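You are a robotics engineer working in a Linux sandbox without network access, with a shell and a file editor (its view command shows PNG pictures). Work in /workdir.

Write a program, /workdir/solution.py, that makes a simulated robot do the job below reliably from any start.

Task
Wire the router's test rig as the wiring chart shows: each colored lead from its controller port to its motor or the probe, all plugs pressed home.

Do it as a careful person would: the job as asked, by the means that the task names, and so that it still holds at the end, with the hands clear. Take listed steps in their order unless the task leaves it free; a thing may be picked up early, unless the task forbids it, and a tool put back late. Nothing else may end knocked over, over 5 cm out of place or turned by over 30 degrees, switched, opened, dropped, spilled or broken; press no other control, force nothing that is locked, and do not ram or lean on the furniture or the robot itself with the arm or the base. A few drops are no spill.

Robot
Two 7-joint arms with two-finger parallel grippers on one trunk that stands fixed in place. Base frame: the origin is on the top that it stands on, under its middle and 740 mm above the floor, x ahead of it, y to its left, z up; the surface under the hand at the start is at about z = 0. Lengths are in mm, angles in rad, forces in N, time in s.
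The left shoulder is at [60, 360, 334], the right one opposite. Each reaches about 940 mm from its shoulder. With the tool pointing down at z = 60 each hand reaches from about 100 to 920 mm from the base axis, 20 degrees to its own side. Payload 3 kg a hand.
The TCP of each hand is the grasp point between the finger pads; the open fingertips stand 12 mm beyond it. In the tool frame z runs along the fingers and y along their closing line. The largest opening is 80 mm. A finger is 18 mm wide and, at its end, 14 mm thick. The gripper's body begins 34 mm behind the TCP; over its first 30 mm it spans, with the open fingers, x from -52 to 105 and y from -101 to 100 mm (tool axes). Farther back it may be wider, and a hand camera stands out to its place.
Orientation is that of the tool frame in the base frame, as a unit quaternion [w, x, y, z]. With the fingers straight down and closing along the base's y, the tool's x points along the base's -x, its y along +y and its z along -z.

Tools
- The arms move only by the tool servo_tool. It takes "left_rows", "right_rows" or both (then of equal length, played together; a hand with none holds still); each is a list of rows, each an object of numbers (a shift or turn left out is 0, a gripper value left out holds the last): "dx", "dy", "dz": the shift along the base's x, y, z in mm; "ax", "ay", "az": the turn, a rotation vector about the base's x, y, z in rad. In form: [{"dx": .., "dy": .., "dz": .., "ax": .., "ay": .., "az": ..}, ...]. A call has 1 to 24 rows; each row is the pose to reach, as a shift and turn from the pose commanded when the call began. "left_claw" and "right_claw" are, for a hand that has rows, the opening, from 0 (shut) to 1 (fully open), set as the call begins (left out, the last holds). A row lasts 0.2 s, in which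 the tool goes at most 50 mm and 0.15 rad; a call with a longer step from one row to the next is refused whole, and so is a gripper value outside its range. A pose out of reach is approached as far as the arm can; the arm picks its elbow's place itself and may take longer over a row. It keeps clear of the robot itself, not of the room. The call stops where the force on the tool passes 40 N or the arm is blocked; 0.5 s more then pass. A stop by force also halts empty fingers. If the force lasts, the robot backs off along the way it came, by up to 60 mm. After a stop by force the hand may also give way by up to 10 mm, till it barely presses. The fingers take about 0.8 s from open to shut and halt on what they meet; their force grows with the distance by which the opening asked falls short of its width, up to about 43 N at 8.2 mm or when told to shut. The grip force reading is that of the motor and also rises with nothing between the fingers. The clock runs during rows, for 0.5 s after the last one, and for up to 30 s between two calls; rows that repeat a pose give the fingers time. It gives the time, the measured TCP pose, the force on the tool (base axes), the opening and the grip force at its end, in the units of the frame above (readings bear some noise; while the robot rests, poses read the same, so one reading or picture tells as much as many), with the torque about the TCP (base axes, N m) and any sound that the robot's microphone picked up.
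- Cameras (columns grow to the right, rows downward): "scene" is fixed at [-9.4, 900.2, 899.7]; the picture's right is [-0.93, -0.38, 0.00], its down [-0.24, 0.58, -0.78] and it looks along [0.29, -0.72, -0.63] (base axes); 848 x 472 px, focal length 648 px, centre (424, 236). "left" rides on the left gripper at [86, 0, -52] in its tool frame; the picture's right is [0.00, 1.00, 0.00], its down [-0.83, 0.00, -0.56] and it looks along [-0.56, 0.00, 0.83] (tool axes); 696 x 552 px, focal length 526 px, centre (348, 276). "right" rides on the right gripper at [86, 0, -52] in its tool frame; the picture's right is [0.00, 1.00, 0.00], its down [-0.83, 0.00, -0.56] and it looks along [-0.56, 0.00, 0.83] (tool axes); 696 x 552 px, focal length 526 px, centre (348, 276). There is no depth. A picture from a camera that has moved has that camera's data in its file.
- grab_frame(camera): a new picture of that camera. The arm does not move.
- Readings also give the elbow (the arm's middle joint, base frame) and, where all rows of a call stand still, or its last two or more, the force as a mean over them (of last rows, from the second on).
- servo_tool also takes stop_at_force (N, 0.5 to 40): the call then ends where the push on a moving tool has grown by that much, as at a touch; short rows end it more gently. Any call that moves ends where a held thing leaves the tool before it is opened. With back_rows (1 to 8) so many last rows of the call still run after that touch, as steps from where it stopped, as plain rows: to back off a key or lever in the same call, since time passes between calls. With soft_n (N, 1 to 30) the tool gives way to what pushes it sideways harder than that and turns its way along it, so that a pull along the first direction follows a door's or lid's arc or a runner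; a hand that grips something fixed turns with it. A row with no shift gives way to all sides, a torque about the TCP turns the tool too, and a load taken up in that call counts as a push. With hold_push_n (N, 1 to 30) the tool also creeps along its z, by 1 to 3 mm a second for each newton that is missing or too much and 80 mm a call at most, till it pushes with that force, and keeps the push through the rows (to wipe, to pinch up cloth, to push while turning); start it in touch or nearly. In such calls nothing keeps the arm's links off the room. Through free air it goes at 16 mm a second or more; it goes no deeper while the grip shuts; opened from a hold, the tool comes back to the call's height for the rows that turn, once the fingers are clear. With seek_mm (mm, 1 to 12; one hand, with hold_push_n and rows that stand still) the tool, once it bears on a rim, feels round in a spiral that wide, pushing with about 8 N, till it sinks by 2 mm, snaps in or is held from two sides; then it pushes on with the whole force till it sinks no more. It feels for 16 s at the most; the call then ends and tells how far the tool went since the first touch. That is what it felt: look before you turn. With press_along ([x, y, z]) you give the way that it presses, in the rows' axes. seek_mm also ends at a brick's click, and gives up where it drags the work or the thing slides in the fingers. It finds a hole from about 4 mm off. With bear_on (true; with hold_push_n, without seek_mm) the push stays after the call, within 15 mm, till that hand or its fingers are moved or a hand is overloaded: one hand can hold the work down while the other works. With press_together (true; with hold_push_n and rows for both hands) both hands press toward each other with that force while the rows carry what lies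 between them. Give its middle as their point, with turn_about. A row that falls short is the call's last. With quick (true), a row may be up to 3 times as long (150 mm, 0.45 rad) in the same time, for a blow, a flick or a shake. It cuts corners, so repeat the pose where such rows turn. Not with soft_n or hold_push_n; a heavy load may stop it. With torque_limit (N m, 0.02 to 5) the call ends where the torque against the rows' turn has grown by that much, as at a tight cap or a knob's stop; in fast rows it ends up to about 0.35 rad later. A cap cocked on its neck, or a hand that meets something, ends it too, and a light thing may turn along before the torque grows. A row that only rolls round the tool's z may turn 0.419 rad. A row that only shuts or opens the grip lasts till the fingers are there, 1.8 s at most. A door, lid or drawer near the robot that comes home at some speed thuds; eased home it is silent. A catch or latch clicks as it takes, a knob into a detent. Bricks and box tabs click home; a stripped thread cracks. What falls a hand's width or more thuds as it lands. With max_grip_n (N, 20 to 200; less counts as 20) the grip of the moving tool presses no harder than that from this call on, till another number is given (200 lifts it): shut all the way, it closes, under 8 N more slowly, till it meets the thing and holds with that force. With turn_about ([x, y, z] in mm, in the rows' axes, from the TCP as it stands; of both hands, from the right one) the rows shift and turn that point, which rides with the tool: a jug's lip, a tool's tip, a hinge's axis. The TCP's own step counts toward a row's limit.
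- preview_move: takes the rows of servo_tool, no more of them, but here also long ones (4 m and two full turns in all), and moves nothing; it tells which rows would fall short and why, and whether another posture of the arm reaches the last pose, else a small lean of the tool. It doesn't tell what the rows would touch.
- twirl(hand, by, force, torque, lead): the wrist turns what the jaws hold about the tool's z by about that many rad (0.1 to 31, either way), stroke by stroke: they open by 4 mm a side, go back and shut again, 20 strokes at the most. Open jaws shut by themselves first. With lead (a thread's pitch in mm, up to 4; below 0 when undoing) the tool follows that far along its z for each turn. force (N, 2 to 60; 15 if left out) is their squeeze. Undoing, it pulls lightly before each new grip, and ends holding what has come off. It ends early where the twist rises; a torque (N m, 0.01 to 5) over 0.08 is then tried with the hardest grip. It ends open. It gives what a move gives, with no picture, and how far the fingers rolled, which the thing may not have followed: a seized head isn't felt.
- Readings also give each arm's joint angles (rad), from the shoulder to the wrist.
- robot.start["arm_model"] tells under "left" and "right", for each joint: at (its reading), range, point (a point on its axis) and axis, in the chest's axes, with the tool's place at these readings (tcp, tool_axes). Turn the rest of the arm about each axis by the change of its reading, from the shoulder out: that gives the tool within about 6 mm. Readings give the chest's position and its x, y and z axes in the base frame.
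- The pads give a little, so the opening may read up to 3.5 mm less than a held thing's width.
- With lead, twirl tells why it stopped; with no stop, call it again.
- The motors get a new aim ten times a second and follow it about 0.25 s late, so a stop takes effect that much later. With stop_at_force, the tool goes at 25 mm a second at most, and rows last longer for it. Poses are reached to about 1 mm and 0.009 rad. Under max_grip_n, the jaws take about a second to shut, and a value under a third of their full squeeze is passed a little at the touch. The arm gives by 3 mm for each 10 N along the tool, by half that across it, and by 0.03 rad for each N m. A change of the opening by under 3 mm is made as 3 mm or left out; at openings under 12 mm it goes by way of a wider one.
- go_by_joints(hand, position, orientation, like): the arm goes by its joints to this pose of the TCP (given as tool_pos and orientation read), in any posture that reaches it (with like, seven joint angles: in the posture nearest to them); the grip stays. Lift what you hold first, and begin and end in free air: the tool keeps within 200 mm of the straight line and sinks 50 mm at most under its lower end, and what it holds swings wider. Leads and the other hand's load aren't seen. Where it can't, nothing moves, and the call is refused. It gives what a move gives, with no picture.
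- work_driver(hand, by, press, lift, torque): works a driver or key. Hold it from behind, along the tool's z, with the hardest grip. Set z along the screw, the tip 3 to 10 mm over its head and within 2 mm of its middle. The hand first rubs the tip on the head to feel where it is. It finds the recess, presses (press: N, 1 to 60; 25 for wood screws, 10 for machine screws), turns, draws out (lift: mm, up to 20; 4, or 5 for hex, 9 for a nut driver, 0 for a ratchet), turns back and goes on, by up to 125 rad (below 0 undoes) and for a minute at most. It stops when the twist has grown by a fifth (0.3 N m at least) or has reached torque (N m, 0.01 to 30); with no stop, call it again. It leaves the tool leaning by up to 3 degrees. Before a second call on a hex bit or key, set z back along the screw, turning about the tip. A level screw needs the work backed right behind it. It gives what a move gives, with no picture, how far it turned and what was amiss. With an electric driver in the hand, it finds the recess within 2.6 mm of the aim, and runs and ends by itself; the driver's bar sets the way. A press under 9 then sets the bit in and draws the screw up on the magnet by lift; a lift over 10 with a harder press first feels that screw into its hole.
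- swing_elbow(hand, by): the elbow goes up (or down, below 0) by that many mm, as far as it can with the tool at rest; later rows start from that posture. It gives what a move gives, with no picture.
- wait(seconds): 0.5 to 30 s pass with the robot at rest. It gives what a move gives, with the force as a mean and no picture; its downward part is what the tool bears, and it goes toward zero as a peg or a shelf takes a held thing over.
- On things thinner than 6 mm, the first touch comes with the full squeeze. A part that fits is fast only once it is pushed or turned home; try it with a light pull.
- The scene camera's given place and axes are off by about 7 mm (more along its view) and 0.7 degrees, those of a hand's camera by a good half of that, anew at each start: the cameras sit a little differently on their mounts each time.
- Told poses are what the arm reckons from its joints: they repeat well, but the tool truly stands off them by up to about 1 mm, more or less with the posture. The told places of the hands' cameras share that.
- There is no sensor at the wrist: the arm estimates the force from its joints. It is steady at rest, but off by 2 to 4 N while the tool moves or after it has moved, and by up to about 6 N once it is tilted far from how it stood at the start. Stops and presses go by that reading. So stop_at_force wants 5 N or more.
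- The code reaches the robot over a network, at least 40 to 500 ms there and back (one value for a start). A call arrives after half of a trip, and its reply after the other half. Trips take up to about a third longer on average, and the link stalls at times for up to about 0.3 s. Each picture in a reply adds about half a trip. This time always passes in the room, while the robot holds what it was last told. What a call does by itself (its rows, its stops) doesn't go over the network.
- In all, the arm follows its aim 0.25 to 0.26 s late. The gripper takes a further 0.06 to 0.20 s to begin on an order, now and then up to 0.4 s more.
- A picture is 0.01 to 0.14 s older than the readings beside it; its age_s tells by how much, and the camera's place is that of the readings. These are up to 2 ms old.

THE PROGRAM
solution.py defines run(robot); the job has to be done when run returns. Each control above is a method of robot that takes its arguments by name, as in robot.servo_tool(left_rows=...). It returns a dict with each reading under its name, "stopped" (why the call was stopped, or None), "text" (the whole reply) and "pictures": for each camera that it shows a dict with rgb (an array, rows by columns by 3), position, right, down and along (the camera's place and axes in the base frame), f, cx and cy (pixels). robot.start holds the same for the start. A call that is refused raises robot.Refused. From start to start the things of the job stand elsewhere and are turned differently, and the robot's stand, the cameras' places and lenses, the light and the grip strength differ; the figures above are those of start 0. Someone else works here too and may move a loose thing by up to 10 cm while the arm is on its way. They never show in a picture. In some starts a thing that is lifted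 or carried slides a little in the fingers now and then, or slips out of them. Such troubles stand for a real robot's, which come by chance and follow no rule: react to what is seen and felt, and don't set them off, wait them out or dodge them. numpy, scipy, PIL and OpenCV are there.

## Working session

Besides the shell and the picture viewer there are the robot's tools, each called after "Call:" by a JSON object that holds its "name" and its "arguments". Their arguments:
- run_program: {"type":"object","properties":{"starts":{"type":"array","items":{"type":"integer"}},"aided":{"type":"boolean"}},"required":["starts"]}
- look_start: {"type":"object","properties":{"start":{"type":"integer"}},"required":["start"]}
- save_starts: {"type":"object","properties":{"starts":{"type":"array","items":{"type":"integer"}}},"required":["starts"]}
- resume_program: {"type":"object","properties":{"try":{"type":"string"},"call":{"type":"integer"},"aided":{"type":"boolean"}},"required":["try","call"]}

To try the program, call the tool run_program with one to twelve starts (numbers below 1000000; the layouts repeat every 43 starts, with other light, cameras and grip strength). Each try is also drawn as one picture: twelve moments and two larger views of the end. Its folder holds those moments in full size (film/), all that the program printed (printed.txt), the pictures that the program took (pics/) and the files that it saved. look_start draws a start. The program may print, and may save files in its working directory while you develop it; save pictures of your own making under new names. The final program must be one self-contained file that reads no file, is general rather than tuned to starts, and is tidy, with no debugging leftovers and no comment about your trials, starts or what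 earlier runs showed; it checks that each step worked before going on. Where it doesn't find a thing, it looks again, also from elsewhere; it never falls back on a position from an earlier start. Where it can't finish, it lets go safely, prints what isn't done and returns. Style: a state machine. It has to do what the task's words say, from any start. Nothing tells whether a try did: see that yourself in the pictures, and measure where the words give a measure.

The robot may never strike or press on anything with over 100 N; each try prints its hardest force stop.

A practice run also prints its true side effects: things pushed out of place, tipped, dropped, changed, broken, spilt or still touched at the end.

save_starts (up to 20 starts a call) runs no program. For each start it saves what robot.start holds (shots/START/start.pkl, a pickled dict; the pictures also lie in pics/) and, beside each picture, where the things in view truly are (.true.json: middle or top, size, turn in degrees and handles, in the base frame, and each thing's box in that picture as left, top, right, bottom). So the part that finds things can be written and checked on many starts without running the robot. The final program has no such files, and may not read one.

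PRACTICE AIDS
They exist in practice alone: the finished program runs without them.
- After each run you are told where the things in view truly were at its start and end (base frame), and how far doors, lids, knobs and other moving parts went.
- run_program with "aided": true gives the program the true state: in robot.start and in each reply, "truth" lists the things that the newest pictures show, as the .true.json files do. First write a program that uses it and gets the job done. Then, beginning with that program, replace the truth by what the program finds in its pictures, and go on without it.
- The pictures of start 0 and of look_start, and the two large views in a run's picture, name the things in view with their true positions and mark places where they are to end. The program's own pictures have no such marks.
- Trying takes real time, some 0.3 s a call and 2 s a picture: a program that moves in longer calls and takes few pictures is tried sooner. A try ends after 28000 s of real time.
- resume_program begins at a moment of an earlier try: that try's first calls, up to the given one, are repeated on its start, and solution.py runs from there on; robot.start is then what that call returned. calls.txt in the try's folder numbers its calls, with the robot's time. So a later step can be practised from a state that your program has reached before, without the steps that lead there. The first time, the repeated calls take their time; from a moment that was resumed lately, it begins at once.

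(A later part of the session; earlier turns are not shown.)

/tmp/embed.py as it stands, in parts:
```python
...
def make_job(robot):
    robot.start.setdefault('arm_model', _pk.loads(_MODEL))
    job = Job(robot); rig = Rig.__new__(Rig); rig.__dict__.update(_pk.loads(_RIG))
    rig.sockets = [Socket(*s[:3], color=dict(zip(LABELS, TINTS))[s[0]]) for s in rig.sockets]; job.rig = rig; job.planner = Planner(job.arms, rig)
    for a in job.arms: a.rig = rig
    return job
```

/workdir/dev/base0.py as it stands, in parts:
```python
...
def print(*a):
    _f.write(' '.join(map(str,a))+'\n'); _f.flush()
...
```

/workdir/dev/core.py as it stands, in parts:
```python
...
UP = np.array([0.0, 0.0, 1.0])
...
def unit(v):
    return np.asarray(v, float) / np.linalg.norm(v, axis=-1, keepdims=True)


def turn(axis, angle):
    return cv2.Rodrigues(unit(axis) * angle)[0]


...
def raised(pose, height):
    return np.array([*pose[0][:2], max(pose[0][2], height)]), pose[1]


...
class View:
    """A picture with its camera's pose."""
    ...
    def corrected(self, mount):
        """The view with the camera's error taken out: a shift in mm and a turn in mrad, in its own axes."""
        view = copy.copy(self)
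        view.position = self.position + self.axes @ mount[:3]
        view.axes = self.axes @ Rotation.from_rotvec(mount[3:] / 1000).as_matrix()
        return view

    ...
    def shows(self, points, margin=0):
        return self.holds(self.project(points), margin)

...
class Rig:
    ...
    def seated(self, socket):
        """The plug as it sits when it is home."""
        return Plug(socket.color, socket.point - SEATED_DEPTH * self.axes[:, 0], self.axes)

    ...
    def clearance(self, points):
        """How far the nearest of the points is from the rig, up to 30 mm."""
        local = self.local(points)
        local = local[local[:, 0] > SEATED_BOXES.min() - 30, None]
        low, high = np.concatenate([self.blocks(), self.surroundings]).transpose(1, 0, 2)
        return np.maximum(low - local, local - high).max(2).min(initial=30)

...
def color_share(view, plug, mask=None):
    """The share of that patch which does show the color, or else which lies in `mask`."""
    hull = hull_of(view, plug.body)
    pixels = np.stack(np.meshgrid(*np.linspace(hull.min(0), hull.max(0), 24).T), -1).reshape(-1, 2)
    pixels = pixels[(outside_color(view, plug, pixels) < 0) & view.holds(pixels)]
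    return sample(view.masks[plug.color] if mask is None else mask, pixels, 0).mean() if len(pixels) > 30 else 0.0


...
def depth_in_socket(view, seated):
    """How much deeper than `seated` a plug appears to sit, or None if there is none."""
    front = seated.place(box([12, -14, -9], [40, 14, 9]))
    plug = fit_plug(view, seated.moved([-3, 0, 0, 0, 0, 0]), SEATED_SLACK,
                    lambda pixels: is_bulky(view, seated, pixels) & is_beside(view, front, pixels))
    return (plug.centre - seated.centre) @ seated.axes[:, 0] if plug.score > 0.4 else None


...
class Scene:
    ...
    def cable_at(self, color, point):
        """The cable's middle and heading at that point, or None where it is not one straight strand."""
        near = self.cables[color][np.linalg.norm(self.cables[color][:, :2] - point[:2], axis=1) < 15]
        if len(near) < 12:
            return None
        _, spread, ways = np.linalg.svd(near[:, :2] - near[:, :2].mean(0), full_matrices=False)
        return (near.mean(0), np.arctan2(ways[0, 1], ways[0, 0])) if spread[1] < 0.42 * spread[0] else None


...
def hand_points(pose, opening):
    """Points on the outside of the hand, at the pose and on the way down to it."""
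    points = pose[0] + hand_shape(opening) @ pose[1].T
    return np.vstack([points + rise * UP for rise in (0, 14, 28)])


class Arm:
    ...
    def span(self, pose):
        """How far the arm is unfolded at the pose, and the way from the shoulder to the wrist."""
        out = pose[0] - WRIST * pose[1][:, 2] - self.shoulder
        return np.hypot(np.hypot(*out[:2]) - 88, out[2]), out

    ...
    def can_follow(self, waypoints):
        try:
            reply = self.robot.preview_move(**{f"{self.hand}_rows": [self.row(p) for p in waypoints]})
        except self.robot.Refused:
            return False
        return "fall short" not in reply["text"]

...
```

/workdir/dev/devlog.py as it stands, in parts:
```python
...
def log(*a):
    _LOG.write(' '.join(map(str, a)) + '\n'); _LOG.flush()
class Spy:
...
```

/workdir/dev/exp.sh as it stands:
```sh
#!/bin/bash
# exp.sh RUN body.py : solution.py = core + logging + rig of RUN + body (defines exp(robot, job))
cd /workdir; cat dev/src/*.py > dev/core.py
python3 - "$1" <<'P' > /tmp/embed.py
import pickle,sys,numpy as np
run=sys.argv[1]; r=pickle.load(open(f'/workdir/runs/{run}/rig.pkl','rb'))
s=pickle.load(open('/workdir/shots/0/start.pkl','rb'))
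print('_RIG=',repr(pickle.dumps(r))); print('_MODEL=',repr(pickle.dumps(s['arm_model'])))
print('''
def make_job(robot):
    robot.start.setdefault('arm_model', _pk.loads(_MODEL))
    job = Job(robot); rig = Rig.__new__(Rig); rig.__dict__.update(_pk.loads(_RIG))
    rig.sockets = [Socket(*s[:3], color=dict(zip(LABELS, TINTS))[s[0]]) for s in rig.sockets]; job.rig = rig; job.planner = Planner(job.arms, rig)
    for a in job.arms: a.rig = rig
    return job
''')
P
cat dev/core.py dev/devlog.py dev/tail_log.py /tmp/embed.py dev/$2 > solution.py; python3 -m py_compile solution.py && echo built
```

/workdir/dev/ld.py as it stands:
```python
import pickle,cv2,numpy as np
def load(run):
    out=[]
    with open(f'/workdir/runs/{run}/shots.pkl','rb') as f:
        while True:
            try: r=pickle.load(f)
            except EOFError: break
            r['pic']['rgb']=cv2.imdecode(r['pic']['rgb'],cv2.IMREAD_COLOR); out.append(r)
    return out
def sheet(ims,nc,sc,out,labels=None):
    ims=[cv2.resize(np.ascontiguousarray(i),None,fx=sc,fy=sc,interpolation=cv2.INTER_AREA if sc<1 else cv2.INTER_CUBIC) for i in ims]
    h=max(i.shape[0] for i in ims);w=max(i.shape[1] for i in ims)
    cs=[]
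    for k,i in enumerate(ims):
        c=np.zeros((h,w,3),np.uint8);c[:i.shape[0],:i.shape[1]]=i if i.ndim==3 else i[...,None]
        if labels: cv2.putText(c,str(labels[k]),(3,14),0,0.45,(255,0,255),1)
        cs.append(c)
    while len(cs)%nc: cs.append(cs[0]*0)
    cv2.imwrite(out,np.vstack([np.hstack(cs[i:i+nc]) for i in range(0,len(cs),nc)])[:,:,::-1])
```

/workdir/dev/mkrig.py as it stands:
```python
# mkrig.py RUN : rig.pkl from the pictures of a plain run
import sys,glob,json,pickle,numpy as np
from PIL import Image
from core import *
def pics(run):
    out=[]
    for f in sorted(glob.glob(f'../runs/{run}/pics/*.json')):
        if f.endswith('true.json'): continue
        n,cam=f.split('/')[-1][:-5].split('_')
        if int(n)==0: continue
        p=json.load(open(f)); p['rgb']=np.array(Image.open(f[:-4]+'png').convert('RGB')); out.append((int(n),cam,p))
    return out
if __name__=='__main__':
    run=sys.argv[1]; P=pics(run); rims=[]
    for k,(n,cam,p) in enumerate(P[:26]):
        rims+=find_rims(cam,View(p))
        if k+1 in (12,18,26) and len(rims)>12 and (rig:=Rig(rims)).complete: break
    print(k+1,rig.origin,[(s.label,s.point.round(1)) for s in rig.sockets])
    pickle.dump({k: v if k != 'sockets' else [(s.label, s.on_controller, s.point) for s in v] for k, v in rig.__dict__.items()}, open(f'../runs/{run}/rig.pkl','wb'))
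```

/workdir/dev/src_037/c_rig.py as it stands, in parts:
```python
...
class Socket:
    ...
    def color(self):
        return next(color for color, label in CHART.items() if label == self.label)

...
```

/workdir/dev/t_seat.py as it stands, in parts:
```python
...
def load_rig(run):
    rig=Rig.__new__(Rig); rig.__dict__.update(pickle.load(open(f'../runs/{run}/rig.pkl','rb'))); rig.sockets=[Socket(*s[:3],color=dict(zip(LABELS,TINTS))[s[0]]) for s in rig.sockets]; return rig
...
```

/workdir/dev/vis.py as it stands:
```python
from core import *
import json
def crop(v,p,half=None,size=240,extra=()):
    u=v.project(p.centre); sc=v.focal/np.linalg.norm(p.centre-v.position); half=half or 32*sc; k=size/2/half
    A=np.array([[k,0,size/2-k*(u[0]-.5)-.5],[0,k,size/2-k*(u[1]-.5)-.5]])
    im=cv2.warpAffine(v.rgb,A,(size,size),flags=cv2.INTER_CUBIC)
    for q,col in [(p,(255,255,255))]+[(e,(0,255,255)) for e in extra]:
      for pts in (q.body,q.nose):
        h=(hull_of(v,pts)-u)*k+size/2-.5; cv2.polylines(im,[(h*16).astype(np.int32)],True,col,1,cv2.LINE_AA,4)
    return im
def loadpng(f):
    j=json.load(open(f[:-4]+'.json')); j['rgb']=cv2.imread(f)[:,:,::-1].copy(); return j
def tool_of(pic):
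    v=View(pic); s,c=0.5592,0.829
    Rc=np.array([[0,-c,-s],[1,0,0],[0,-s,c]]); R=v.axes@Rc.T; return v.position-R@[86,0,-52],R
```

```bash
cd /workdir/runs/041_start73; cut -c1-260 log.txt
```

```text
== SURVEY call 0
   #1 pic left
   #2 pic right
  scene y(198,360 h93 s0.8)  filled 11011111
  truth g(458,405,46 h1 t89) g(458,96,46 h0 t89) y(199,357,8 h93 t90) y(457,-140,46 h0 t89) r(458,148,46 h1 t90) r(458,-265,46 h-1 t90) b(458,280,46 h0 t89) b(458,44,46 h1 t90)
== PLAN call 2
   #3 servo t=670.5 l n=6 [400.4, 620.9, 400.3] F [0.3, -1.5, 0.9] w 32.0 j [-0.6, -0.5, -0.1, 2.4, -0.0, 1.1, -3.1]   
   #3 servo t=670.5 r n=6 [399.9, -620.9, 400.2] F [-0.7, -0.8, 0.9] w 27.6 j [-0.3, -0.5, -0.3, 2.4, -0.2, 1.1, -3.0]   
   #4 preview left hand would fall short: row 8, 9 (row 8: joint 4 at its end (1 is at the shoulder); short by 25.0 mm and 0.175 rad; another posture of the arm reaches the last pose)
   #5 preview left hand would fall short: row 8, 9 (row 8: joint 4 at its end (1 is at the shoulder); short by 32.0 mm and 0.105 rad; another posture of the arm reaches the last pose)
   #6 preview left hand would fall short: row 8, 9 (row 8: joint 4 at its end (1 is at the shoulder); short by 14.0 mm and 0.227 rad; another posture of the arm reaches the last pose)
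  cpu 4.7
  grasp CABLE right y(198.5,360.2,6.6 h93 p-0.01 r-0.11 s0.82) [263.27  42.88  13.5 ] lean 0.00 cost 107 -> the controller's PROBE port 
== INSPECT call 8
   #10 servo t=680.3 r n=20 [359.7, 42.1, 171.7] F [-0.1, -1.1, 0.1] w 22.6 j [0.1, 0.2, 0.9, 2.4, -0.2, 0.7, -0.8]   
   #11 servo t=682.0 r n=6 [263.3, 42.1, 84.9] F [-1.3, -0.3, -0.2] w 22.6 j [0.3, 0.3, 0.7, 2.5, -0.6, 0.4, -0.4]   
   #12 pic right
  grasp CABLE right y(198.5,360.2,6.6 h93 p-0.01 r-0.11 s0.82) [267.09  35.85  13.5 ] lean 0.00 cost 61 -> the controller's PROBE port y(199,357,8 h93 t90) y(457,-140,46 h0 t89)
== GRASP call 12
   #13 servo t=683.4 r n=1 [266.3, 35.7, 84.6] F [-1.3, 0.3, 0.4] w 22.6 j [0.3, 0.3, 0.7, 2.5, -0.6, 0.4, -0.5]   
   #14 servo t=686.3 r n=12 [267.4, 35.3, 28.8] F [-2.7, -0.9, 0.3] w 22.6 j [0.4, 0.5, 0.5, 2.5, -0.8, 0.3, -0.3] {'stop_at_force': 12}  
   #15 servo t=688.1 r n=6 [266.9, 36.3, 14.1] F [0.3, -0.9, 0.2] w 22.6 j [0.5, 0.5, 0.5, 2.5, -0.8, 0.3, -0.3] {'stop_at_force': 6}  
   #16 servo t=689.2 r n=1 [266.9, 36.2, 14.1] F [0.4, -0.9, 0.2] w 3.4 j [0.5, 0.5, 0.5, 2.5, -0.8, 0.3, -0.3]   
== DRAG call 16
   #17 servo t=693.9 r n=20 [277.4, -32.6, 40.0] F [-2.3, -0.8, 0.2] w 3.4 j [0.3, 0.4, 0.5, 2.7, -0.8, 0.2, -0.4] {'stop_at_force': 8}  
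   #18 servo t=698.4 r n=20 [291.8, -130.3, 39.7] F [-1.4, -0.4, -0.2] w 3.4 j [0.2, 0.2, 0.4, 2.8, -0.9, 0.1, -0.5] {'stop_at_force': 8}  
   #19 servo t=703.0 r n=20 [306.2, -228.8, 39.9] F [-1.7, -0.7, 1.1] w 3.4 j [0.0, 0.2, 0.2, 2.9, -1.1, 0.0, -0.7] {'stop_at_force': 8}  
   #20 servo t=706.0 r n=12 [316.0, -287.6, 39.8] F [-2.5, -1.9, -0.4] w 3.4 j [-0.1, 0.2, 0.0, 3.0, -1.2, 0.0, -0.8] {'stop_at_force': 8}  
   #21 servo t=707.5 r n=5 [313.5, -275.0, 53.1] F [-2.1, -0.2, 0.2] w 3.4 j [-0.2, 0.1, 0.3, 3.0, -0.9, 0.0, -1.1] {'stop_at_force': 8}  {'right hand out of reach, approached as far as the arm can': "row 5 (row 5: the arm would meet the robot's body; short by
== RELEASE call 21
   #22 servo t=708.7 r n=1 [313.6, -275.0, 53.0] F [-2.1, -0.1, 0.3] w 22.4 j [-0.2, 0.1, 0.3, 3.0, -0.9, 0.0, -1.1]   
== SURVEY call 22
   #23 servo t=709.5 r n=2 [313.6, -275.0, 53.0] F [-2.3, -0.1, 0.2] w 22.4 j [-0.2, 0.1, 0.3, 3.0, -0.9, 0.0, -1.1]   {'right hand out of reach, approached as far as the arm can': 'row 1 (row 1: joint 4 at its end (1 is at the shoulder); short by 13.0 mm and 
   #24 preview right hand would fall short: row 1, 2, 3, 4, 5, 6, 7, 8 (row 1: joint 4 at its end (1 is at the shoulder); short by 42.0 mm and 0.401 rad; another posture of the arm reac
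   #25 preview right hand would fall short: row 1, 2, 3, 4, 5, 6, 7, 8 (row 1: joint 4 at its end (1 is at the shoulder); short by 88.0 mm and 0.401 rad; another posture of the arm reac
   #26 preview right hand would fall short: row 1, 2, 3, 4, 5, 6, 7, 8 (row 1: joint 4 at its end (1 is at the shoulder); short by 20.0 mm and 0.244 rad; another posture of the arm reac
   #27 servo t=710.7 r n=15 [314.4, -274.5, 54.6] F [-2.1, -0.4, -0.2] w 22.4 j [-0.2, 0.1, 0.3, 3.0, -0.8, 0.0, -1.1]   {'right hand out of reach, approached as far as the arm can': "row 2 (row 2: the arm would meet the robot's body; short by 18.0 mm and 0.05
   #28 servo t=711.5 r n=2 [314.4, -274.5, 54.6] F [-2.2, -0.3, -0.1] w 22.4 j [-0.2, 0.1, 0.3, 3.0, -0.8, 0.0, -1.1]   {'right hand out of reach, approached as far as the arm can': 'row 1 (row 1: joint 4 at its end (1 is at the shoulder); short by 13.0 mm and
   #29 preview right hand would fall short: row 1, 2, 3, 4, 5, 6, 7, 8 (row 1: joint 4 at its end (1 is at the shoulder); short by 33.0 mm and 0.401 rad; another posture of the arm reac
   #30 preview right hand would fall short: row 1, 2, 3, 4, 5, 6, 7, 8 (row 1: joint 4 at its end (1 is at the shoulder); short by 87.0 mm and 0.401 rad; another posture of the arm reac
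   #31 preview right hand would fall short: row 1, 2, 3, 4, 5, 6, 7, 8 (row 1: joint 4 at its end (1 is at the shoulder); short by 20.0 mm and 0.244 rad; another posture of the arm reac
   #32 servo t=712.7 r n=15 [314.4, -274.5, 54.6] F [-2.2, -0.2, -0.2] w 22.4 j [-0.2, 0.1, 0.3, 3.0, -0.8, 0.0, -1.1]   {'right hand out of reach, approached as far as the arm can': "row 2 (row 2: the arm would meet the robot's body; short by 19.0 mm and 0.05
   #33 servo t=713.5 r n=2 [314.4, -274.5, 54.6] F [-2.3, -0.2, -0.3] w 22.4 j [-0.2, 0.1, 0.3, 3.0, -0.8, 0.0, -1.1]   {'right hand out of reach, approached as far as the arm can': 'row 1 (row 1: joint 4 at its end (1 is at the shoulder); short by 13.0 mm and
   #34 preview right hand would fall short: row 1, 2, 3, 4, 5, 6, 7, 8 (row 1: joint 4 at its end (1 is at the shoulder); short by 33.0 mm and 0.401 rad; another posture of the arm reac
   #35 preview right hand would fall short: row 1, 2, 3, 4, 5, 6, 7, 8 (row 1: joint 4 at its end (1 is at the shoulder); short by 87.0 mm and 0.401 rad; another posture of the arm reac
   #36 preview right hand would fall short: row 1, 2, 3, 4, 5, 6, 7, 8 (row 1: joint 4 at its end (1 is at the shoulder); short by 20.0 mm and 0.244 rad; another posture of the arm reac
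   #37 servo t=714.7 r n=15 [314.4, -274.5, 54.6] F [-2.1, -0.5, -0.2] w 22.4 j [-0.2, 0.1, 0.3, 3.0, -0.8, 0.0, -1.1]   {'right hand out of reach, approached as far as the arm can': "row 2 (row 2: the arm would meet the robot's body; short by 19.0 mm and 0.05
   #39 servo t=717.5 l n=11 [415.0, 374.8, 380.4] F [1.0, -1.3, -1.7] w 32.0 j [-0.1, -0.8, -0.1, 2.7, 0.4, 1.0, -3.5]   
  scene y(198,360 h93 s0.8)  filled 11011111
  truth g(458,405,46 h1 t89) g(458,96,46 h0 t89) y(199,357,8 h93 t90) y(457,-140,46 h0 t89) r(458,148,46 h1 t90) r(458,-265,46 h-1 t90) b(458,280,46 h0 t89) b(458,44,46 h1 t90)
== GIVE_UP call 39
   #40 servo t=718.3 r n=2 [314.4, -274.6, 54.6] F [-2.3, -0.3, -0.2] w 22.4 j [-0.2, 0.1, 0.3, 3.0, -0.8, 0.0, -1.1]   {'right hand out of reach, approached as far as the arm can': 'row 1 (row 1: joint 4 at its end (1 is at the shoulder); short by 13.0 mm and
   #41 preview right hand would fall short: row 1, 2, 3, 4, 5, 6, 7, 8 (row 1: joint 4 at its end (1 is at the shoulder); short by 33.0 mm and 0.401 rad; another posture of the arm reac
   #42 preview right hand would fall short: row 1, 2, 3, 4, 5, 6, 7, 8 (row 1: joint 4 at its end (1 is at the shoulder); short by 87.0 mm and 0.401 rad; another posture of the arm reac
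   #43 preview right hand would fall short: row 1, 2, 3, 4, 5, 6, 7, 8 (row 1: joint 4 at its end (1 is at the shoulder); short by 20.0 mm and 0.244 rad; another posture of the arm reac
   #44 servo t=719.5 r n=15 [314.4, -274.6, 54.6] F [-2.1, -0.2, -0.2] w 22.4 j [-0.2, 0.1, 0.3, 3.0, -0.8, 0.0, -1.1]   {'right hand out of reach, approached as far as the arm can': "row 2 (row 2: the arm would meet the robot's body; short by 19.0 mm and 0.05
   #45 servo t=720.3 r n=2 [314.4, -274.6, 54.6] F [-2.3, -0.3, -0.2] w 22.4 j [-0.2, 0.1, 0.3, 3.0, -0.8, 0.0, -1.1]   {'right hand out of reach, approached as far as the arm can': 'row 1 (row 1: joint 4 at its end (1 is at the shoulder); short by 13.0 mm and
   #46 preview right hand would fall short: row 1, 2, 3, 4, 5, 6, 7, 8 (row 1: joint 4 at its end (1 is at the shoulder); short by 33.0 mm and 0.401 rad; another posture of the arm reac
   #47 preview right hand would fall short: row 1, 2, 3, 4, 5, 6, 7, 8 (row 1: joint 4 at its end (1 is at the shoulder); short by 87.0 mm and 0.401 rad; another posture of the arm reac
   #48 preview right hand would fall short: row 1, 2, 3, 4, 5, 6, 7, 8 (row 1: joint 4 at its end (1 is at the shoulder); short by 20.0 mm and 0.244 rad; another posture of the arm reac
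   #49 servo t=721.6 r n=15 [314.4, -274.6, 54.6] F [-2.4, -0.3, -0.2] w 22.4 j [-0.2, 0.1, 0.3, 3.0, -0.8, 0.0, -1.1]   {'right hand out of reach, approached as far as the arm can': "row 2 (row 2: the arm would meet the robot's body; short by 19.0 mm and 0.05
   #50 servo t=722.3 r n=2 [314.4, -274.6, 54.6] F [-2.3, -0.3, -0.2] w 22.4 j [-0.2, 0.1, 0.3, 3.0, -0.8, 0.0, -1.1]   {'right hand out of reach, approached as far as the arm can': 'row 1 (row 1: joint 4 at its end (1 is at the shoulder); short by 13.0 mm and
   #51 preview right hand would fall short: row 1, 2, 3, 4, 5, 6, 7, 8 (row 1: joint 4 at its end (1 is at the shoulder); short by 33.0 mm and 0.401 rad; another posture of the arm reac
   #52 preview right hand would fall short: row 1, 2, 3, 4, 5, 6, 7, 8 (row 1: joint 4 at its end (1 is at the shoulder); short by 87.0 mm and 0.401 rad; another posture of the arm reac
   #53 preview right hand would fall short: row 1, 2, 3, 4, 5, 6, 7, 8 (row 1: joint 4 at its end (1 is at the shoulder); short by 20.0 mm and 0.244 rad; another posture of the arm reac
   #54 servo t=723.5 r n=15 [314.4, -274.6, 54.6] F [-2.2, -0.3, -0.2] w 22.4 j [-0.2, 0.1, 0.3, 3.0, -0.8, 0.0, -1.1]   {'right hand out of reach, approached as far as the arm can': "row 2 (row 2: the arm would meet the robot's body; short by 19.0 mm and 0.05
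TRAIL  yCx | t=723.5 real 1250
```

```bash
cd /workdir/dev; cat > t17.py <<'EOF'
import sys
from mkrig import *
from t_seat import load_rig
run=sys.argv[1]; rig=load_rig(run)
print(rig.mounts, rig.heading)
for n,cam,p in pics(run):
    v=View(p).corrected(rig.mounts[cam])
    if abs(v.position[2]-440)>40 or n<40: continue
    out=[]
    for i,s in enumerate(rig.sockets):
        g=rig.seated(s)
        if v.shows(g.body,4).all() and color_share(v,g)>0.4:
            d=depth_in_socket(v,g); out.append('%d%s:%s'%(i,s.color[0],None if d is None else round(-d,1)))
    print(n,cam,v.position.round(),*out)
EOF
python3 t17.py 040_start73
```

```text
{'left': array([ 2.4, -0.8,  6.8, -4.1, -5.2,  0.3]), 'right': array([ 5.7,  0.2,  4.7, -6.9, -0.7,  7. ])} -0.0020855031194488816
40 right [ 484. -403.  441.]
76 left [485. 394. 442.] 3b:-0.6
77 right [ 484. -403.  441.] 3b:1.8
112 left [485. 395. 442.] 3b:-0.5 5r:-0.3
113 right [ 484. -404.  441.] 3b:2.5
173 left [485. 395. 442.] 3b:-0.6 5r:-0.5
174 right [ 484. -403.  441.] 1y:1.9 3b:2.4
201 left [484. 394. 442.] 3b:-0.9 5r:-0.6
202 right [ 483. -403.  440.] 1y:1.7 3b:2.3
232 left [484. 395. 441.] 3b:-0.5 5r:-0.3
233 right [ 485. -402.  442.] 0r:1.1 1y:1.7 3b:2.3
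260 left [484. 394. 441.] 3b:-0.7 5r:-0.4
261 right [ 484. -403.  442.] 0r:1.1 1y:1.8 3b:2.2
292 left [485. 394. 442.] 3b:-0.7 4g:-0.7 5r:-0.5
293 right [ 484. -402.  441.] 0r:1.0 1y:1.8 3b:2.4
318 left [483. 395. 442.] 3b:-0.7 4g:-0.7 5r:-0.4
319 right [ 485. -402.  440.] 0r:1.2 1y:1.9 3b:2.4
346 left [485. 395. 441.] 3b:-0.9 4g:-0.9 5r:-0.7 6b:-0.5
347 right [ 485. -402.  440.] 0r:1.2 1y:2.0 3b:2.6
370 left [484. 395. 442.] 3b:-0.9 4g:-0.8 5r:-0.7 6b:-0.4
371 right [ 484. -403.  441.] 0r:1.5 1y:2.2 3b:2.6
395 left [483. 395. 442.] 3b:-0.6 4g:-0.7 5r:-0.4 6b:-0.2
396 right [ 484. -402.  442.] 0r:1.1 1y:2.1 3b:2.4
419 left [484. 395. 441.] 3b:-0.8 4g:-0.8 5r:-0.6 6b:-0.3
420 right [ 484. -403.  441.] 0r:1.2 1y:2.1 3b:2.3
446 left [484. 396. 441.] 3b:-0.7 4g:-0.6 5r:-0.4 6b:-0.2
447 right [ 483. -404.  442.] 0r:1.0 1y:1.9 3b:2.1
481 left [484. 395. 441.] 3b:-0.6 4g:-0.6 5r:-0.5 6b:-0.3 7g:-0.2
482 right [ 484. -403.  441.] 0r:1.1 1y:1.9 3b:2.1
```

```bash
cd /workdir/dev; cat > t18.py <<'EOF'
import sys,glob
from t_seat import *
rows=[]
for run in sorted(sum([glob.glob('../runs/'+p+'_*') for p in sys.argv[1:]],[])):
    run=run.split('/')[-1]; rig=load_rig(run)
    R=[r for r in load(run) if r['tag']=='SURVEY' and r['truth']]
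    X={}
    for r in R:
        for t in r['truth']:
            if t['name'].endswith('plug'):
                for i,s in enumerate(rig.sockets):
                    if np.linalg.norm(np.array(t['centre'])-rig.seated(s).centre)<9: X.setdefault(i,{})[r['n']]=t['centre'][0]
    print(run,'  '.join('%d:%s'%(i,'/'.join(dict.fromkeys('%.1f'%x for x in v.values()))) for i,v in sorted(X.items()) if min(v.values())<457.2))
    for r in R[-2:]:
        v=View(r['pic']).corrected(rig.mounts[r['cam']])
        for i,s in enumerate(rig.sockets):
            g=rig.seated(s)
            if v.shows(g.body,4).all() and i in X:
                d=depth_in_socket(v,g)
                if d is not None: rows.append((run,r['cam'],i,-d,458-list(X[i].values())[-1]))
for i in range(8):
    for cam in ('left','right'):
        e=np.array([r[3]-r[4] for r in rows if r[2]==i and r[1]==cam])
        if len(e): print(i,cam,len(e),'bias mean %.1f sd %.1f min %.1f max %.1f'%(e.mean(),e.std(),e.min(),e.max()))
EOF
python3 t18.py 033 037 039; grep -n -B12 -A22 "== RESEAT" ../runs/039_start68/log.txt | cut -c1-250 | head -60
```

```text
033_start108 
033_start115 
033_start119 
033_start120 2:457.0
033_start121 1:457.0
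033_start122 
033_start148 3:453.0
033_start170 
033_start87 
033_start89 
033_start93 
033_start96 2:457.0
037_start139 2:458.0/457.0/456.0/455.0/454.0
037_start213 2:457.0
037_start43 
037_start45 
037_start47 
037_start48 
037_start49 
037_start51 
037_start52 
037_start54 
037_start55 
037_start56 
039_start57 
039_start58 
039_start59 1:457.0
039_start60 
039_start61 
039_start63 
039_start64 
039_start66 0:457.0
039_start67 
039_start68 0:458.0/457.0  4:453.0/458.0
039_start69 2:457.0
039_start70 
0 right 34 bias mean -0.6 sd 0.7 min -1.9 max 1.4
1 right 36 bias mean -0.7 sd 0.7 min -2.4 max 1.0
2 left 8 bias mean -0.3 sd 0.7 min -1.5 max 1.0
2 right 36 bias mean -0.7 sd 0.9 min -2.6 max 1.5
3 left 32 bias mean -0.6 sd 1.3 min -2.4 max 3.8
3 right 36 bias mean -0.8 sd 1.0 min -3.1 max 1.9
4 left 36 bias mean -0.9 sd 0.9 min -2.6 max 1.0
4 right 31 bias mean -1.0 sd 1.0 min -3.2 max 1.9
5 left 35 bias mean -0.8 sd 0.9 min -2.5 max 0.9
5 right 28 bias mean -1.1 sd 1.0 min -3.4 max 1.1
6 left 36 bias mean -0.9 sd 0.8 min -2.5 max 0.8
7 left 36 bias mean -0.8 sd 0.7 min -2.2 max 0.7
284-   #207 servo t=350.2 l n=4 [453.3, -53.0, 57.1] F [-16.4, 2.8, 3.3] w 19.3 j [0.7, 0.5, 0.1, 2.2, -0.3, 0.4, -2.1] {'hold_push_n': 18}  
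285-  depth 7.9
286-== RELEASE call 207
287-   #208 servo t=351.8 l n=1 [453.3, -53.1, 57.1] F [-0.1, -0.1, -0.2] w 31.3 j [0.7, 0.5, 0.1, 2.2, -0.3, 0.4, -2.1]   
288-   #209 servo t=353.0 l n=3 [439.5, -52.5, 81.9] F [0.5, -0.8, -0.3] w 31.3 j [0.7, 0.4, 0.1, 2.2, -0.3, 0.4, -2.1]   
289-== SURVEY call 209
290-   #211 servo t=357.2 l n=17 [414.4, 374.7, 379.5] F [1.2, 0.0, 1.5] w 31.3 j [0.4, -0.9, -0.5, 2.7, -0.1, 1.0, -3.1]   
291-   #213 servo t=360.2 r n=11 [414.6, -375.5, 380.0] F [-1.2, 1.0, 1.0] w 40.8 j [0.3, -0.9, -0.5, 2.7, -0.0, 1.0, -3.1]   
292-   #214 pic left
293-   #215 pic right
294-  scene g(335,149 h62 s0.9) b(348,-364 h-100 s0.9 EDGE) y(192,277 h102 s0.8) y(328,-316 h-92 s0.6) r(376,-498 h-92 s0.3)  filled 00001110
295-  truth g(338,148,8 h63 t90) g(453,-55,45 h1 t93) y(196,276,8 h101 t90) y(330,-317,8 h-89 t90) r(458,-2,47 h0 t88) r(377,-498,8 h-93 t90) b(458,130,46 h0 t89) b(350,-364,8 h-100 t90)
296:== RESEAT call 215
297-   #216 servo t=365.0 l n=6 [399.1, 620.2, 399.8] F [-0.6, 0.0, -0.1] w 31.3 j [0.0, -0.6, -0.6, 2.4, -0.3, 1.2, -2.9]   
298-   #216 servo t=365.0 r n=6 [399.6, -620.3, 400.1] F [-0.2, -2.3, 0.0] w 40.8 j [-0.0, -0.6, -0.5, 2.4, -0.3, 1.2, -2.9]   
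299-   #218 servo t=369.9 r n=20 [448.2, -54.5, 95.2] F [-2.5, -0.9, 0.5] w 31.8 j [0.5, 0.3, 0.1, 2.5, -0.6, 0.3, -2.0]   
300-== GRASP call 218
301-   #219 servo t=370.8 r n=1 [448.9, -54.6, 95.1] F [-2.4, -1.2, 0.7] w 31.8 j [0.5, 0.3, 0.1, 2.5, -0.6, 0.3, -2.0]   
302-   #220 servo t=372.6 r n=6 [449.3, -54.0, 70.5] F [-1.1, -0.1, 0.6] w 31.8 j [0.5, 0.3, 0.1, 2.5, -0.7, 0.2, -1.9] {'stop_at_force': 12}  
303-   #221 servo t=374.8 r n=8 [448.8, -54.4, 54.3] F [-1.4, 0.6, 0.9] w 31.8 j [0.6, 0.4, 0.0, 2.4, -0.7, 0.2, -1.8] {'stop_at_force': 6}  
304-   #222 servo t=376.1 r n=1 [448.5, -54.2, 54.3] F [-1.5, 0.9, 1.0] w 19.2 j [0.6, 0.4, 0.0, 2.4, -0.7, 0.2, -1.8]   
305-== PRESS call 222
306-   #223 servo t=377.9 r n=6 [453.2, -54.4, 54.6] F [-16.0, -1.3, 4.7] w 19.2 j [0.5, 0.4, 0.1, 2.4, -0.7, 0.2, -1.9] {'hold_push_n': 20}  {'heard': 'snap'}
307-  depth 8.9
308-== RELEASE call 223
309-   #224 servo t=379.4 r n=1 [453.1, -54.5, 54.6] F [-1.1, -0.3, 0.7] w 31.2 j [0.5, 0.4, 0.1, 2.4, -0.7, 0.2, -1.9]   
310-   #225 servo t=380.6 r n=3 [438.3, -54.1, 79.1] F [0.2, -1.1, -0.7] w 31.2 j [0.5, 0.3, 0.1, 2.5, -0.7, 0.2, -1.9]   
311-== SURVEY call 225
312-   #227 servo t=384.3 r n=14 [414.5, -374.7, 379.6] F [-0.5, 1.4, 1.0] w 31.2 j [0.3, -0.9, -0.5, 2.7, -0.0, 1.0, -3.1]   
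313-   #229 servo t=387.2 l n=11 [414.2, 374.3, 379.9] F [0.2, 0.4, 0.2] w 31.3 j [0.4, -0.9, -0.5, 2.7, -0.1, 1.0, -3.1]   
314-   #230 pic left
315-   #231 pic right
316-  scene g(335,149 h62 s0.9) b(348,-364 h-100 s0.9 EDGE) y(192,277 h103 s0.8) y(329,-316 h-93 s0.6) r(376,-497 h-95 s0.4)  filled 00001110
317-  truth g(338,148,8 h63 t90) g(458,-54,45 h0 t93) y(196,276,8 h101 t90) y(330,-317,8 h-89 t90) r(458,-2,47 h0 t88) r(377,-498,8 h-93 t90) b(458,130,46 h0 t89) b(350,-364,8 h-100 t90)
318-== PLAN call 231
```

```bash
cd /workdir/runs/037_start139; grep -E "truth|TRAIL|== (RESEAT|CLEAR)|heard|  grasp|depth" log.txt | cut -c1-330 | sed -E 's/ [gbr]\([-0-9, ht]*\)//g' | tail -70
```

```text
== RESEAT call 342
  depth 20.2
  truth y(458,-108,46 h0 t90) y(458,-240,46 h0 t90)
== RESEAT call 361
  depth 11.5
  truth y(458,-108,46 h0 t90) y(458,-240,46 h0 t90)
  grasp SIDES left g(261.5,-221.4,7.5 h-94 p-0.00 r0.00 s0.87) [ 261.74 -218.38   16.  ] lean -0.20 cost 10 -> the controller's Y port 
  grasp SIDES left g(260.6,-221.1,7.5 h-97 p-0.00 r0.00 s0.95) [ 260.9  -218.12   16.  ] lean -0.20 cost 10 -> the controller's Y port
   #400 servo t=684.2 l n=2 [456.0, -4.1, 54.3] F [-2.1, -3.0, 0.3] w 19.4 j [1.1, 0.5, -0.3, 2.3, -0.0, 0.2, 0.8] {'hold_push_n': 24, 'seek_mm': 5} stopped in row 2 (left hand): it sank and bears again, or is held from two sides; the commanded pose is now th {'the left tool went since the first touch': [8.2, 0.2, 0.5], 'heard':
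  depth 10.4
  truth y(458,-108,46 h0 t90) y(458,-240,46 h0 t90)
  grasp CABLE right g(169.3,464.6,6.0 h103 p0.06 r0.14 s0.87) [209.17 201.36  13.5 ] lean 0.00 cost 101 -> the Y motor 
  grasp CABLE right g(169.3,464.6,6.0 h103 p0.06 r0.14 s0.87) [209.21 201.49  13.5 ] lean 0.00 cost 67 -> the Y motor
  truth y(458,-108,46 h0 t90) y(458,-240,46 h0 t90)
  grasp SIDES right g(182.0,176.6,7.5 h80 p-0.00 r0.00 s0.85) [181.47 173.63  16.  ] lean -0.20 cost 12 -> the Y motor 
  grasp SIDES right g(182.4,178.1,7.9 h83 p-0.00 r0.00 s0.93) [182.05 175.08  16.35] lean -0.20 cost 12 -> the Y motor
   #456 servo t=781.1 r n=2 [455.6, 305.3, 55.9] F [-0.8, -0.5, -0.1] w 19.4 j [0.9, 1.1, 0.2, 1.2, -0.4, 0.9, 1.3] {'hold_push_n': 24, 'seek_mm': 5} stopped in row 2 (right hand): it sank and bears again, or is held from two sides; the commanded pose is now t {'the right tool went since the first touch': [9.3, -1.0, 0.6], 'hear
  depth 9.7
  truth y(458,-108,46 h0 t90) y(458,-240,46 h0 t90)
  truth y(458,-108,46 h0 t90) y(458,-240,46 h0 t90)
== CLEAR_WAY call 479
   #488 servo t=836.9 l n=8 [421.7, -239.4, 55.3] F [0.8, -0.6, 1.5] w 13.9 j [0.8, 0.8, 0.3, 1.6, -0.6, 0.7, -1.7] {'stop_at_force': 30}  {'heard': 'pop'}
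  truth y(458,-108,46 h0 t90) y(237,-181,8 h35 t90)
  grasp ENDS left r(456.5,-245.1,7.5 h-92 p-0.00 r0.00 s0.95) [ 448.99 -244.85   22.61] lean 0.28 cost 35 -> the X motor 
  grasp ENDS left r(455.3,-245.3,7.7 h-92 p-0.00 r0.00 s0.96) [ 447.79 -245.02   22.84] lean 0.28 cost 35 -> the X motor
  truth y(458,-108,46 h0 t90) y(237,-181,8 h35 t90)
  grasp SIDES right r(352.6,-247.4,7.6 h-121 p-0.00 r0.00 s0.92) [ 354.18 -244.81   16.09] lean 0.20 cost 12 -> the X motor 
  grasp SIDES right r(351.8,-247.1,8.3 h-121 p-0.00 r0.00 s0.96) [ 353.41 -244.58   16.77] lean 0.20 cost 13 -> the X motor
   #550 servo t=938.9 r n=2 [457.0, -364.8, 55.9] F [-1.6, 1.5, -0.6] w 19.4 j [-0.1, 0.3, -0.1, 2.8, -0.6, -0.1, -2.7] {'hold_push_n': 24, 'seek_mm': 5} stopped in row 2 (right hand): it sank and bears again, or is held from two sides; the commanded pose is now t {'the right tool went since the first touch': [7.7, 0.0, 0.6], 'h
  depth 9.8
  truth y(458,-108,46 h0 t90) y(237,-181,8 h35 t90)
  grasp CABLE left y(456.0,-157.1,8.1 h5 p-0.06 r-0.05 s0.84) [ 289.77 -140.     13.5 ] lean 0.00 cost 94 -> the probe 
  grasp CABLE left y(456.0,-157.1,8.1 h5 p-0.06 r-0.05 s0.84) [ 289.69 -140.31   13.5 ] lean 0.00 cost 59 -> the probe y(458,-108,46 h0 t90) y(237,-181,8 h35 t90)
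  truth y(458,-108,46 h0 t90) y(184,-204,8 h30 t90)
  grasp CABLE left y(457.4,-79.5,9.0 h-5 p-0.12 r0.07 s0.86) [ 323.38 -104.78   13.5 ] lean 0.00 cost 173 -> the probe 
  grasp CABLE left y(457.4,-79.5,9.0 h-5 p-0.12 r0.07 s0.86) [ 323.38 -104.78   13.5 ] lean 0.00 cost 173 -> the probe y(458,-108,46 h0 t90) y(184,-204,8 h30 t90)
  grasp CABLE left y(457.4,-79.5,9.0 h-5 p-0.12 r0.07 s0.86) [ 252.59 -128.71   13.5 ] lean 0.00 cost 99 -> the probe 
  grasp CABLE left y(457.4,-79.5,9.0 h-5 p-0.12 r0.07 s0.86) [ 253.64 -121.24   13.74] lean 0.00 cost 66 -> the probe y(458,-108,46 h0 t90) y(184,-204,8 h30 t90)
  truth y(457,-109,46 h3 t91) y(165,-235,8 h14 t90)
  grasp CABLE left y(457.3,-81.5,8.7 h8 p0.08 r0.06 s0.81) [ 325.4  -138.63   13.5 ] lean 0.00 cost 198 -> the probe 
  grasp CABLE left y(457.3,-81.5,8.7 h8 p0.08 r0.06 s0.81) [ 325.4  -138.63   13.5 ] lean 0.00 cost 198 -> the probe y(457,-109,46 h3 t91) y(165,-235,8 h14 t90)
  grasp CABLE left y(457.3,-81.5,8.7 h8 p0.08 r0.06 s0.81) [ 232.92 -202.22   13.5 ] lean 0.00 cost 111 -> the probe 
  grasp CABLE left y(457.3,-81.5,8.7 h8 p0.08 r0.06 s0.81) [ 236.88 -193.51   13.5 ] lean 0.00 cost 75 -> the probe y(457,-109,46 h3 t91) y(165,-235,8 h14 t90)
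  truth y(456,-110,46 h4 t91) y(223,-310,8 h17 t90)
  grasp CABLE left y(457.0,-81.9,8.9 h10 p0.09 r0.07 s0.82) [ 279.29 -228.84   13.5 ] lean 0.00 cost 110 -> the probe 
  grasp CABLE left y(457.0,-81.9,8.9 h10 p0.09 r0.07 s0.82) [ 278.74 -227.32   13.5 ] lean 0.00 cost 77 -> the probe y(456,-110,46 h4 t91) y(223,-310,8 h17 t90)
  truth y(456,-110,46 h4 t91) y(217,-311,8 h24 t90)
  grasp CABLE left y(456.6,-81.8,8.8 h10 p0.09 r0.06 s0.82) [ 288.56 -178.33   13.5 ] lean 0.00 cost 107 -> the probe 
  grasp CABLE left y(456.6,-81.8,8.8 h10 p0.09 r0.06 s0.82) [ 292.18 -170.32   13.5 ] lean 0.00 cost 78 -> the probe y(456,-110,46 h4 t91) y(217,-311,8 h24 t90)
  truth y(455,-110,46 h4 t91) y(215,-304,8 h31 t90)
  grasp CABLE left y(456.1,-81.8,8.8 h9 p0.09 r0.07 s0.83) [ 276.5  -177.36   13.5 ] lean 0.00 cost 133 -> the probe 
  grasp CABLE left y(456.1,-81.8,8.8 h9 p0.09 r0.07 s0.83) [ 279.61 -170.26   13.5 ] lean 0.00 cost 103 -> the probe y(455,-110,46 h4 t91) y(215,-304,8 h31 t90)
  truth y(454,-110,46 h4 t91) y(213,-298,8 h36 t90)
== CLEAR_WAY call 712
   #720 servo t=1420.5 r n=7 [423.1, -107.8, 54.3] F [0.9, 1.0, -0.3] w 13.6 j [0.6, 0.3, -0.1, 2.6, -0.8, 0.1, -1.8] {'stop_at_force': 30}  {'heard': 'pop'}
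  truth y(359,-209,8 h-57 t87) y(197,-277,8 h65 t90)
  grasp SIDES left y(360.6,-209.6,7.5 h-61 p-0.00 r0.00 s0.67) [ 359.13 -206.93   19.5 ] lean 0.20 cost 21 -> the controller's PROBE port 
  grasp SIDES left y(358.7,-209.0,7.5 h-59 p-0.00 r0.00 s0.96) [ 357.16 -206.38   19.5 ] lean 0.20 cost 20 -> the controller's PROBE port y(359,-209,8 h-57 t87) y(197,-277,8 h65 t90)
   #754 servo t=1471.5 l n=2 [455.0, -108.0, 58.5] F [-3.8, -1.6, 0.9] w 13.6 j [0.9, 0.6, -0.0, 2.0, -0.3, 0.4, -2.0] {'hold_push_n': 24, 'seek_mm': 5} stopped in row 2 (left hand): it sank and bears again, or is held from two sides; the commanded pose is now th {'the left tool went since the first touch': [7.6, 0.0, 0.2], 'hea
  depth 8.1
  truth y(457,-108,47 h2 t87) y(197,-277,8 h65 t90)
  grasp CABLE left y(198.4,-276.5,6.5 h65 p-0.01 r0.00 s0.82) [ 254.42 -266.33   13.5 ] lean 0.00 cost 86 -> the probe 
  grasp CABLE left y(198.4,-276.5,6.5 h65 p-0.01 r0.00 s0.82) [ 254.58 -263.16   13.5 ] lean 0.00 cost 65 -> the probe y(457,-108,47 h2 t87) y(197,-277,8 h65 t90)
  truth y(457,-108,47 h2 t88) y(291,-286,8 h69 t90)
  grasp SIDES left y(292.3,-284.8,7.5 h67 p-0.00 r0.00 s0.88) [ 291.17 -287.6    16.  ] lean 0.20 cost 12 -> the probe 
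  grasp SIDES left y(291.3,-285.2,7.5 h66 p-0.00 r0.00 s0.96) [ 290.13 -287.91   16.  ] lean 0.20 cost 12 -> the probe y(457,-108,47 h2 t88) y(291,-286,8 h69 t90)
   #803 servo t=1549.8 l n=2 [456.9, -239.9, 55.0] F [-2.7, -2.7, 0.1] w 13.6 j [0.6, 0.9, 0.5, 1.5, -0.7, 0.8, -1.7] {'hold_push_n': 24, 'seek_mm': 5} stopped in row 2 (left hand): it sank and bears again, or is held from two sides; the commanded pose is now th {'the left tool went since the first touch': [7.9, -0.1, 0.1], 'hea
  depth 9.6
  truth y(457,-108,47 h2 t88) y(458,-240,46 h-23 t89)
TRAIL  bE bEx bSbx+ yEx ySbx+ rE rSbx+ yS+ bCx bSx+ RESEAT(yc)@300+ gCx RESEAT(yc)@345+ RESEAT(yc)@364+ gSbx+ gCx gSbx+ ?@478 CLEAR_WAY(ym)@483!PULL@488 rEx rS+ yCx yCx!WITH@591 yCx yCx!WITH@623 yCx yCx yCx yCx CLEAR_WAY(yc)@715!PULL@720 ySx+ yCx ySx+ | t=1559.6 real 2560
```

```bash
cd /workdir/dev; cat > x7.py <<'EOF'
def run(robot):
    robot = Spy(robot); job = make_job(robot)
    for s, f in zip(job.rig.sockets, "11011111"): s.filled = f == "1"
    arm = job.arms[1]
    log(arm.position, arm.axes, arm.span(arm.aim), arm.joints)
    out, axes = arm.position - arm.shoulder, arm.axes
    swings = [turn(np.cross(out, UP), angle) for angle in np.arange(0, 0.9, 0.1)]
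    for more in (0, 15, 30, 45, 60, 90):
        u = out + more * unit(out * [1, 1, 0])
        poses = [p for s in swings if (p := (arm.shoulder + s @ u, s @ axes))[0][2] < 320]
        log('more', more, [round(job.rig.clearance(hand_points(p, arm.width))) for p in poses], arm.can_follow(poses), poses[-1][0])
        p = raised((arm.shoulder + u, axes), 80)
        log('  straight', arm.can_follow([p]), job.rig.clearance(hand_points(p, arm.width)))
EOF
./exp.sh 040_start73 x7.py
```

```text
built
```

Call:
{"name": "resume_program", "arguments": {"try": "040_start73", "call": 455}}

```text
start 73: the program ran to its end; ended at 707 s after 12 calls; force stops 0; side effects: rig yellow lead is still touched; picture: runs/042_start73/film.png
truly, at the start (base frame, mm): green lead middle [234.0, -51.0, 4.0]; green plug middle [254.0, 255.0, 8.0], turned -2.0 degrees; green plug middle [214.0, -358.0, 8.0], turned 176.0 degrees; yellow lead middle [246.0, 62.0, 3.0]; yellow plug middle [200.0, 360.0, 7.0], turned -2.0 degrees; yellow plug middle [296.0, -236.0, 7.0], turned -172.0 degrees; red lead middle [357.0, -80.0, 3.0]; red plug middle [323.0, 225.0, 8.0], turned 6.0 degrees; red plug middle [390.0, -386.0, 8.0], turned -174.0 degrees; blue lead middle [371.0, -20.0, 4.0]; blue plug middle [419.0, 281.0, 8.0], turned -9.0 degrees; blue plug middle [325.0, -319.0, 8.0], turned -179.0 degrees; wiring chart middle [713.0, 43.0, 133.0], turned -89.0 degrees
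truly, at the end (base frame, mm): green lead middle [313.0, 254.0, 22.0]; green plug middle [458.0, 405.0, 46.0], turned -89.0 degrees; green plug middle [458.0, 96.0, 46.0], turned -90.0 degrees; yellow lead middle [318.0, -178.0, 30.0]; yellow plug middle [232.0, 39.0, 8.0], turned 8.0 degrees; yellow plug middle [457.0, -140.0, 46.0], turned -89.0 degrees; red lead middle [338.0, -57.0, 19.0]; red plug middle [458.0, 148.0, 46.0], turned -89.0 degrees; red plug middle [458.0, -265.0, 46.0], turned -91.0 degrees; blue lead middle [310.0, 170.0, 17.0]; blue plug middle [458.0, 280.0, 46.0], turned -90.0 degrees; blue plug middle [458.0, 44.0, 46.0], turned -89.0 degrees
```

```bash
cd /workdir/runs; cut -c1-220 $(ls -d 04* | tail -1)/log.txt
```

```text
[ 313.7 -271.5   53.7] [[ 0.44 -0.9   0.  ]
 [-0.9  -0.44 -0.  ]
 [ 0.   -0.   -1.  ]] (np.float64(194.8410645507959), array([253.45,  88.72, -73.3 ])) [-0.24  0.09  0.33  3.03 -0.85  0.04 -1.1 ]
   #1 preview right hand would fall short: row 2, 3, 4, 5, 6, 7, 8 (row 2: the arm would meet the robot's body; short by 39.0 mm and 0.105 rad; another posture of the arm reaches the l
more 0 [30, 30, 30, 30, 30, 30, 30, 30] False [ 424.52 -232.86  292.77]
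   #2 preview right hand would fall short: row 1 (row 1: joint 4 at its end (1 is at the shoulder); short by 26.0 mm and 0.0 rad; another posture of the arm reaches the last pose)
  straight False 30.0
   #3 preview right hand would fall short: row 2, 3, 4, 5, 6, 7, 8 (row 2: the arm would meet the robot's body; short by 18.0 mm and 0.052 rad; another posture of the arm reaches the l
more 15 [30, 30, 30, 30, 30, 30, 30, 30] False [ 435.36 -229.08  302.44]
   #4 preview right hand would fall short: row 1 (row 1: joint 4 at its end (1 is at the shoulder); short by 30.0 mm and 0.0 rad; another posture of the arm reaches the last pose)
  straight False 30.0
more 30 [28, 25, 30, 30, 30, 30, 30, 30] True [ 446.19 -225.3   312.1 ]
   #6 preview right hand would fall short: row 1 (row 1: the arm would meet the robot's body; short by 40.0 mm and 0.0 rad; another posture of the arm reaches the last pose)
  straight False 30.0
more 45 [18, 25, 30, 30, 30, 30, 30] True [ 453.88 -222.62  279.84]
   #8 preview right hand would fall short: row 1 (row 1: the arm would meet the robot's body; short by 52.0 mm and 0.0 rad; another posture of the arm reaches the last pose)
  straight False 30.0
more 60 [9, 23, 30, 30, 30, 30, 30] True [ 465.57 -218.54  288.31]
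   #10 preview right hand would fall short: row 1 (row 1: the arm would meet the robot's body; short by 66.0 mm and 0.0 rad; another posture of the arm reaches the last pose)
  straight False 17.456174759429558
more 90 [9, 21, 30, 30, 30, 30, 30] True [ 488.95 -210.39  305.25]
  straight True 15.054897061426686
```

```bash
cd /workdir/dev; cat > t19.py <<'EOF'
import sys,glob,pickle
from t_seat import *
rows=[]
for run in sorted(sum([glob.glob('../runs/'+p+'_*') for p in sys.argv[1:]],[])):
    run=run.split('/')[-1]; rig=load_rig(run)
    for r in [r for r in load(run) if r['tag']=='SURVEY' and r['truth']]:
        v=View(r['pic']).corrected(rig.mounts[r['cam']]); D={}
        for i,s in enumerate(rig.sockets):
            g=rig.seated(s)
            T=[t for t in r['truth'] if t['name'].endswith('plug') and np.linalg.norm(np.array(t['centre'])-g.centre)<9]
            if T and v.shows(g.body,4).all():
                d=depth_in_socket(v,g)
                D[i]=(None if d is None else -d,458-T[0]['centre'][0])
        rows.append((run,r['n'],r['cam'],D))
pickle.dump(rows,open('gaps.pkl','wb'))
EOF
time python3 t19.py 032 033 037 039
```

```text
real	8m27.790s
user	7m54.309s
sys	0m17.614s
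```

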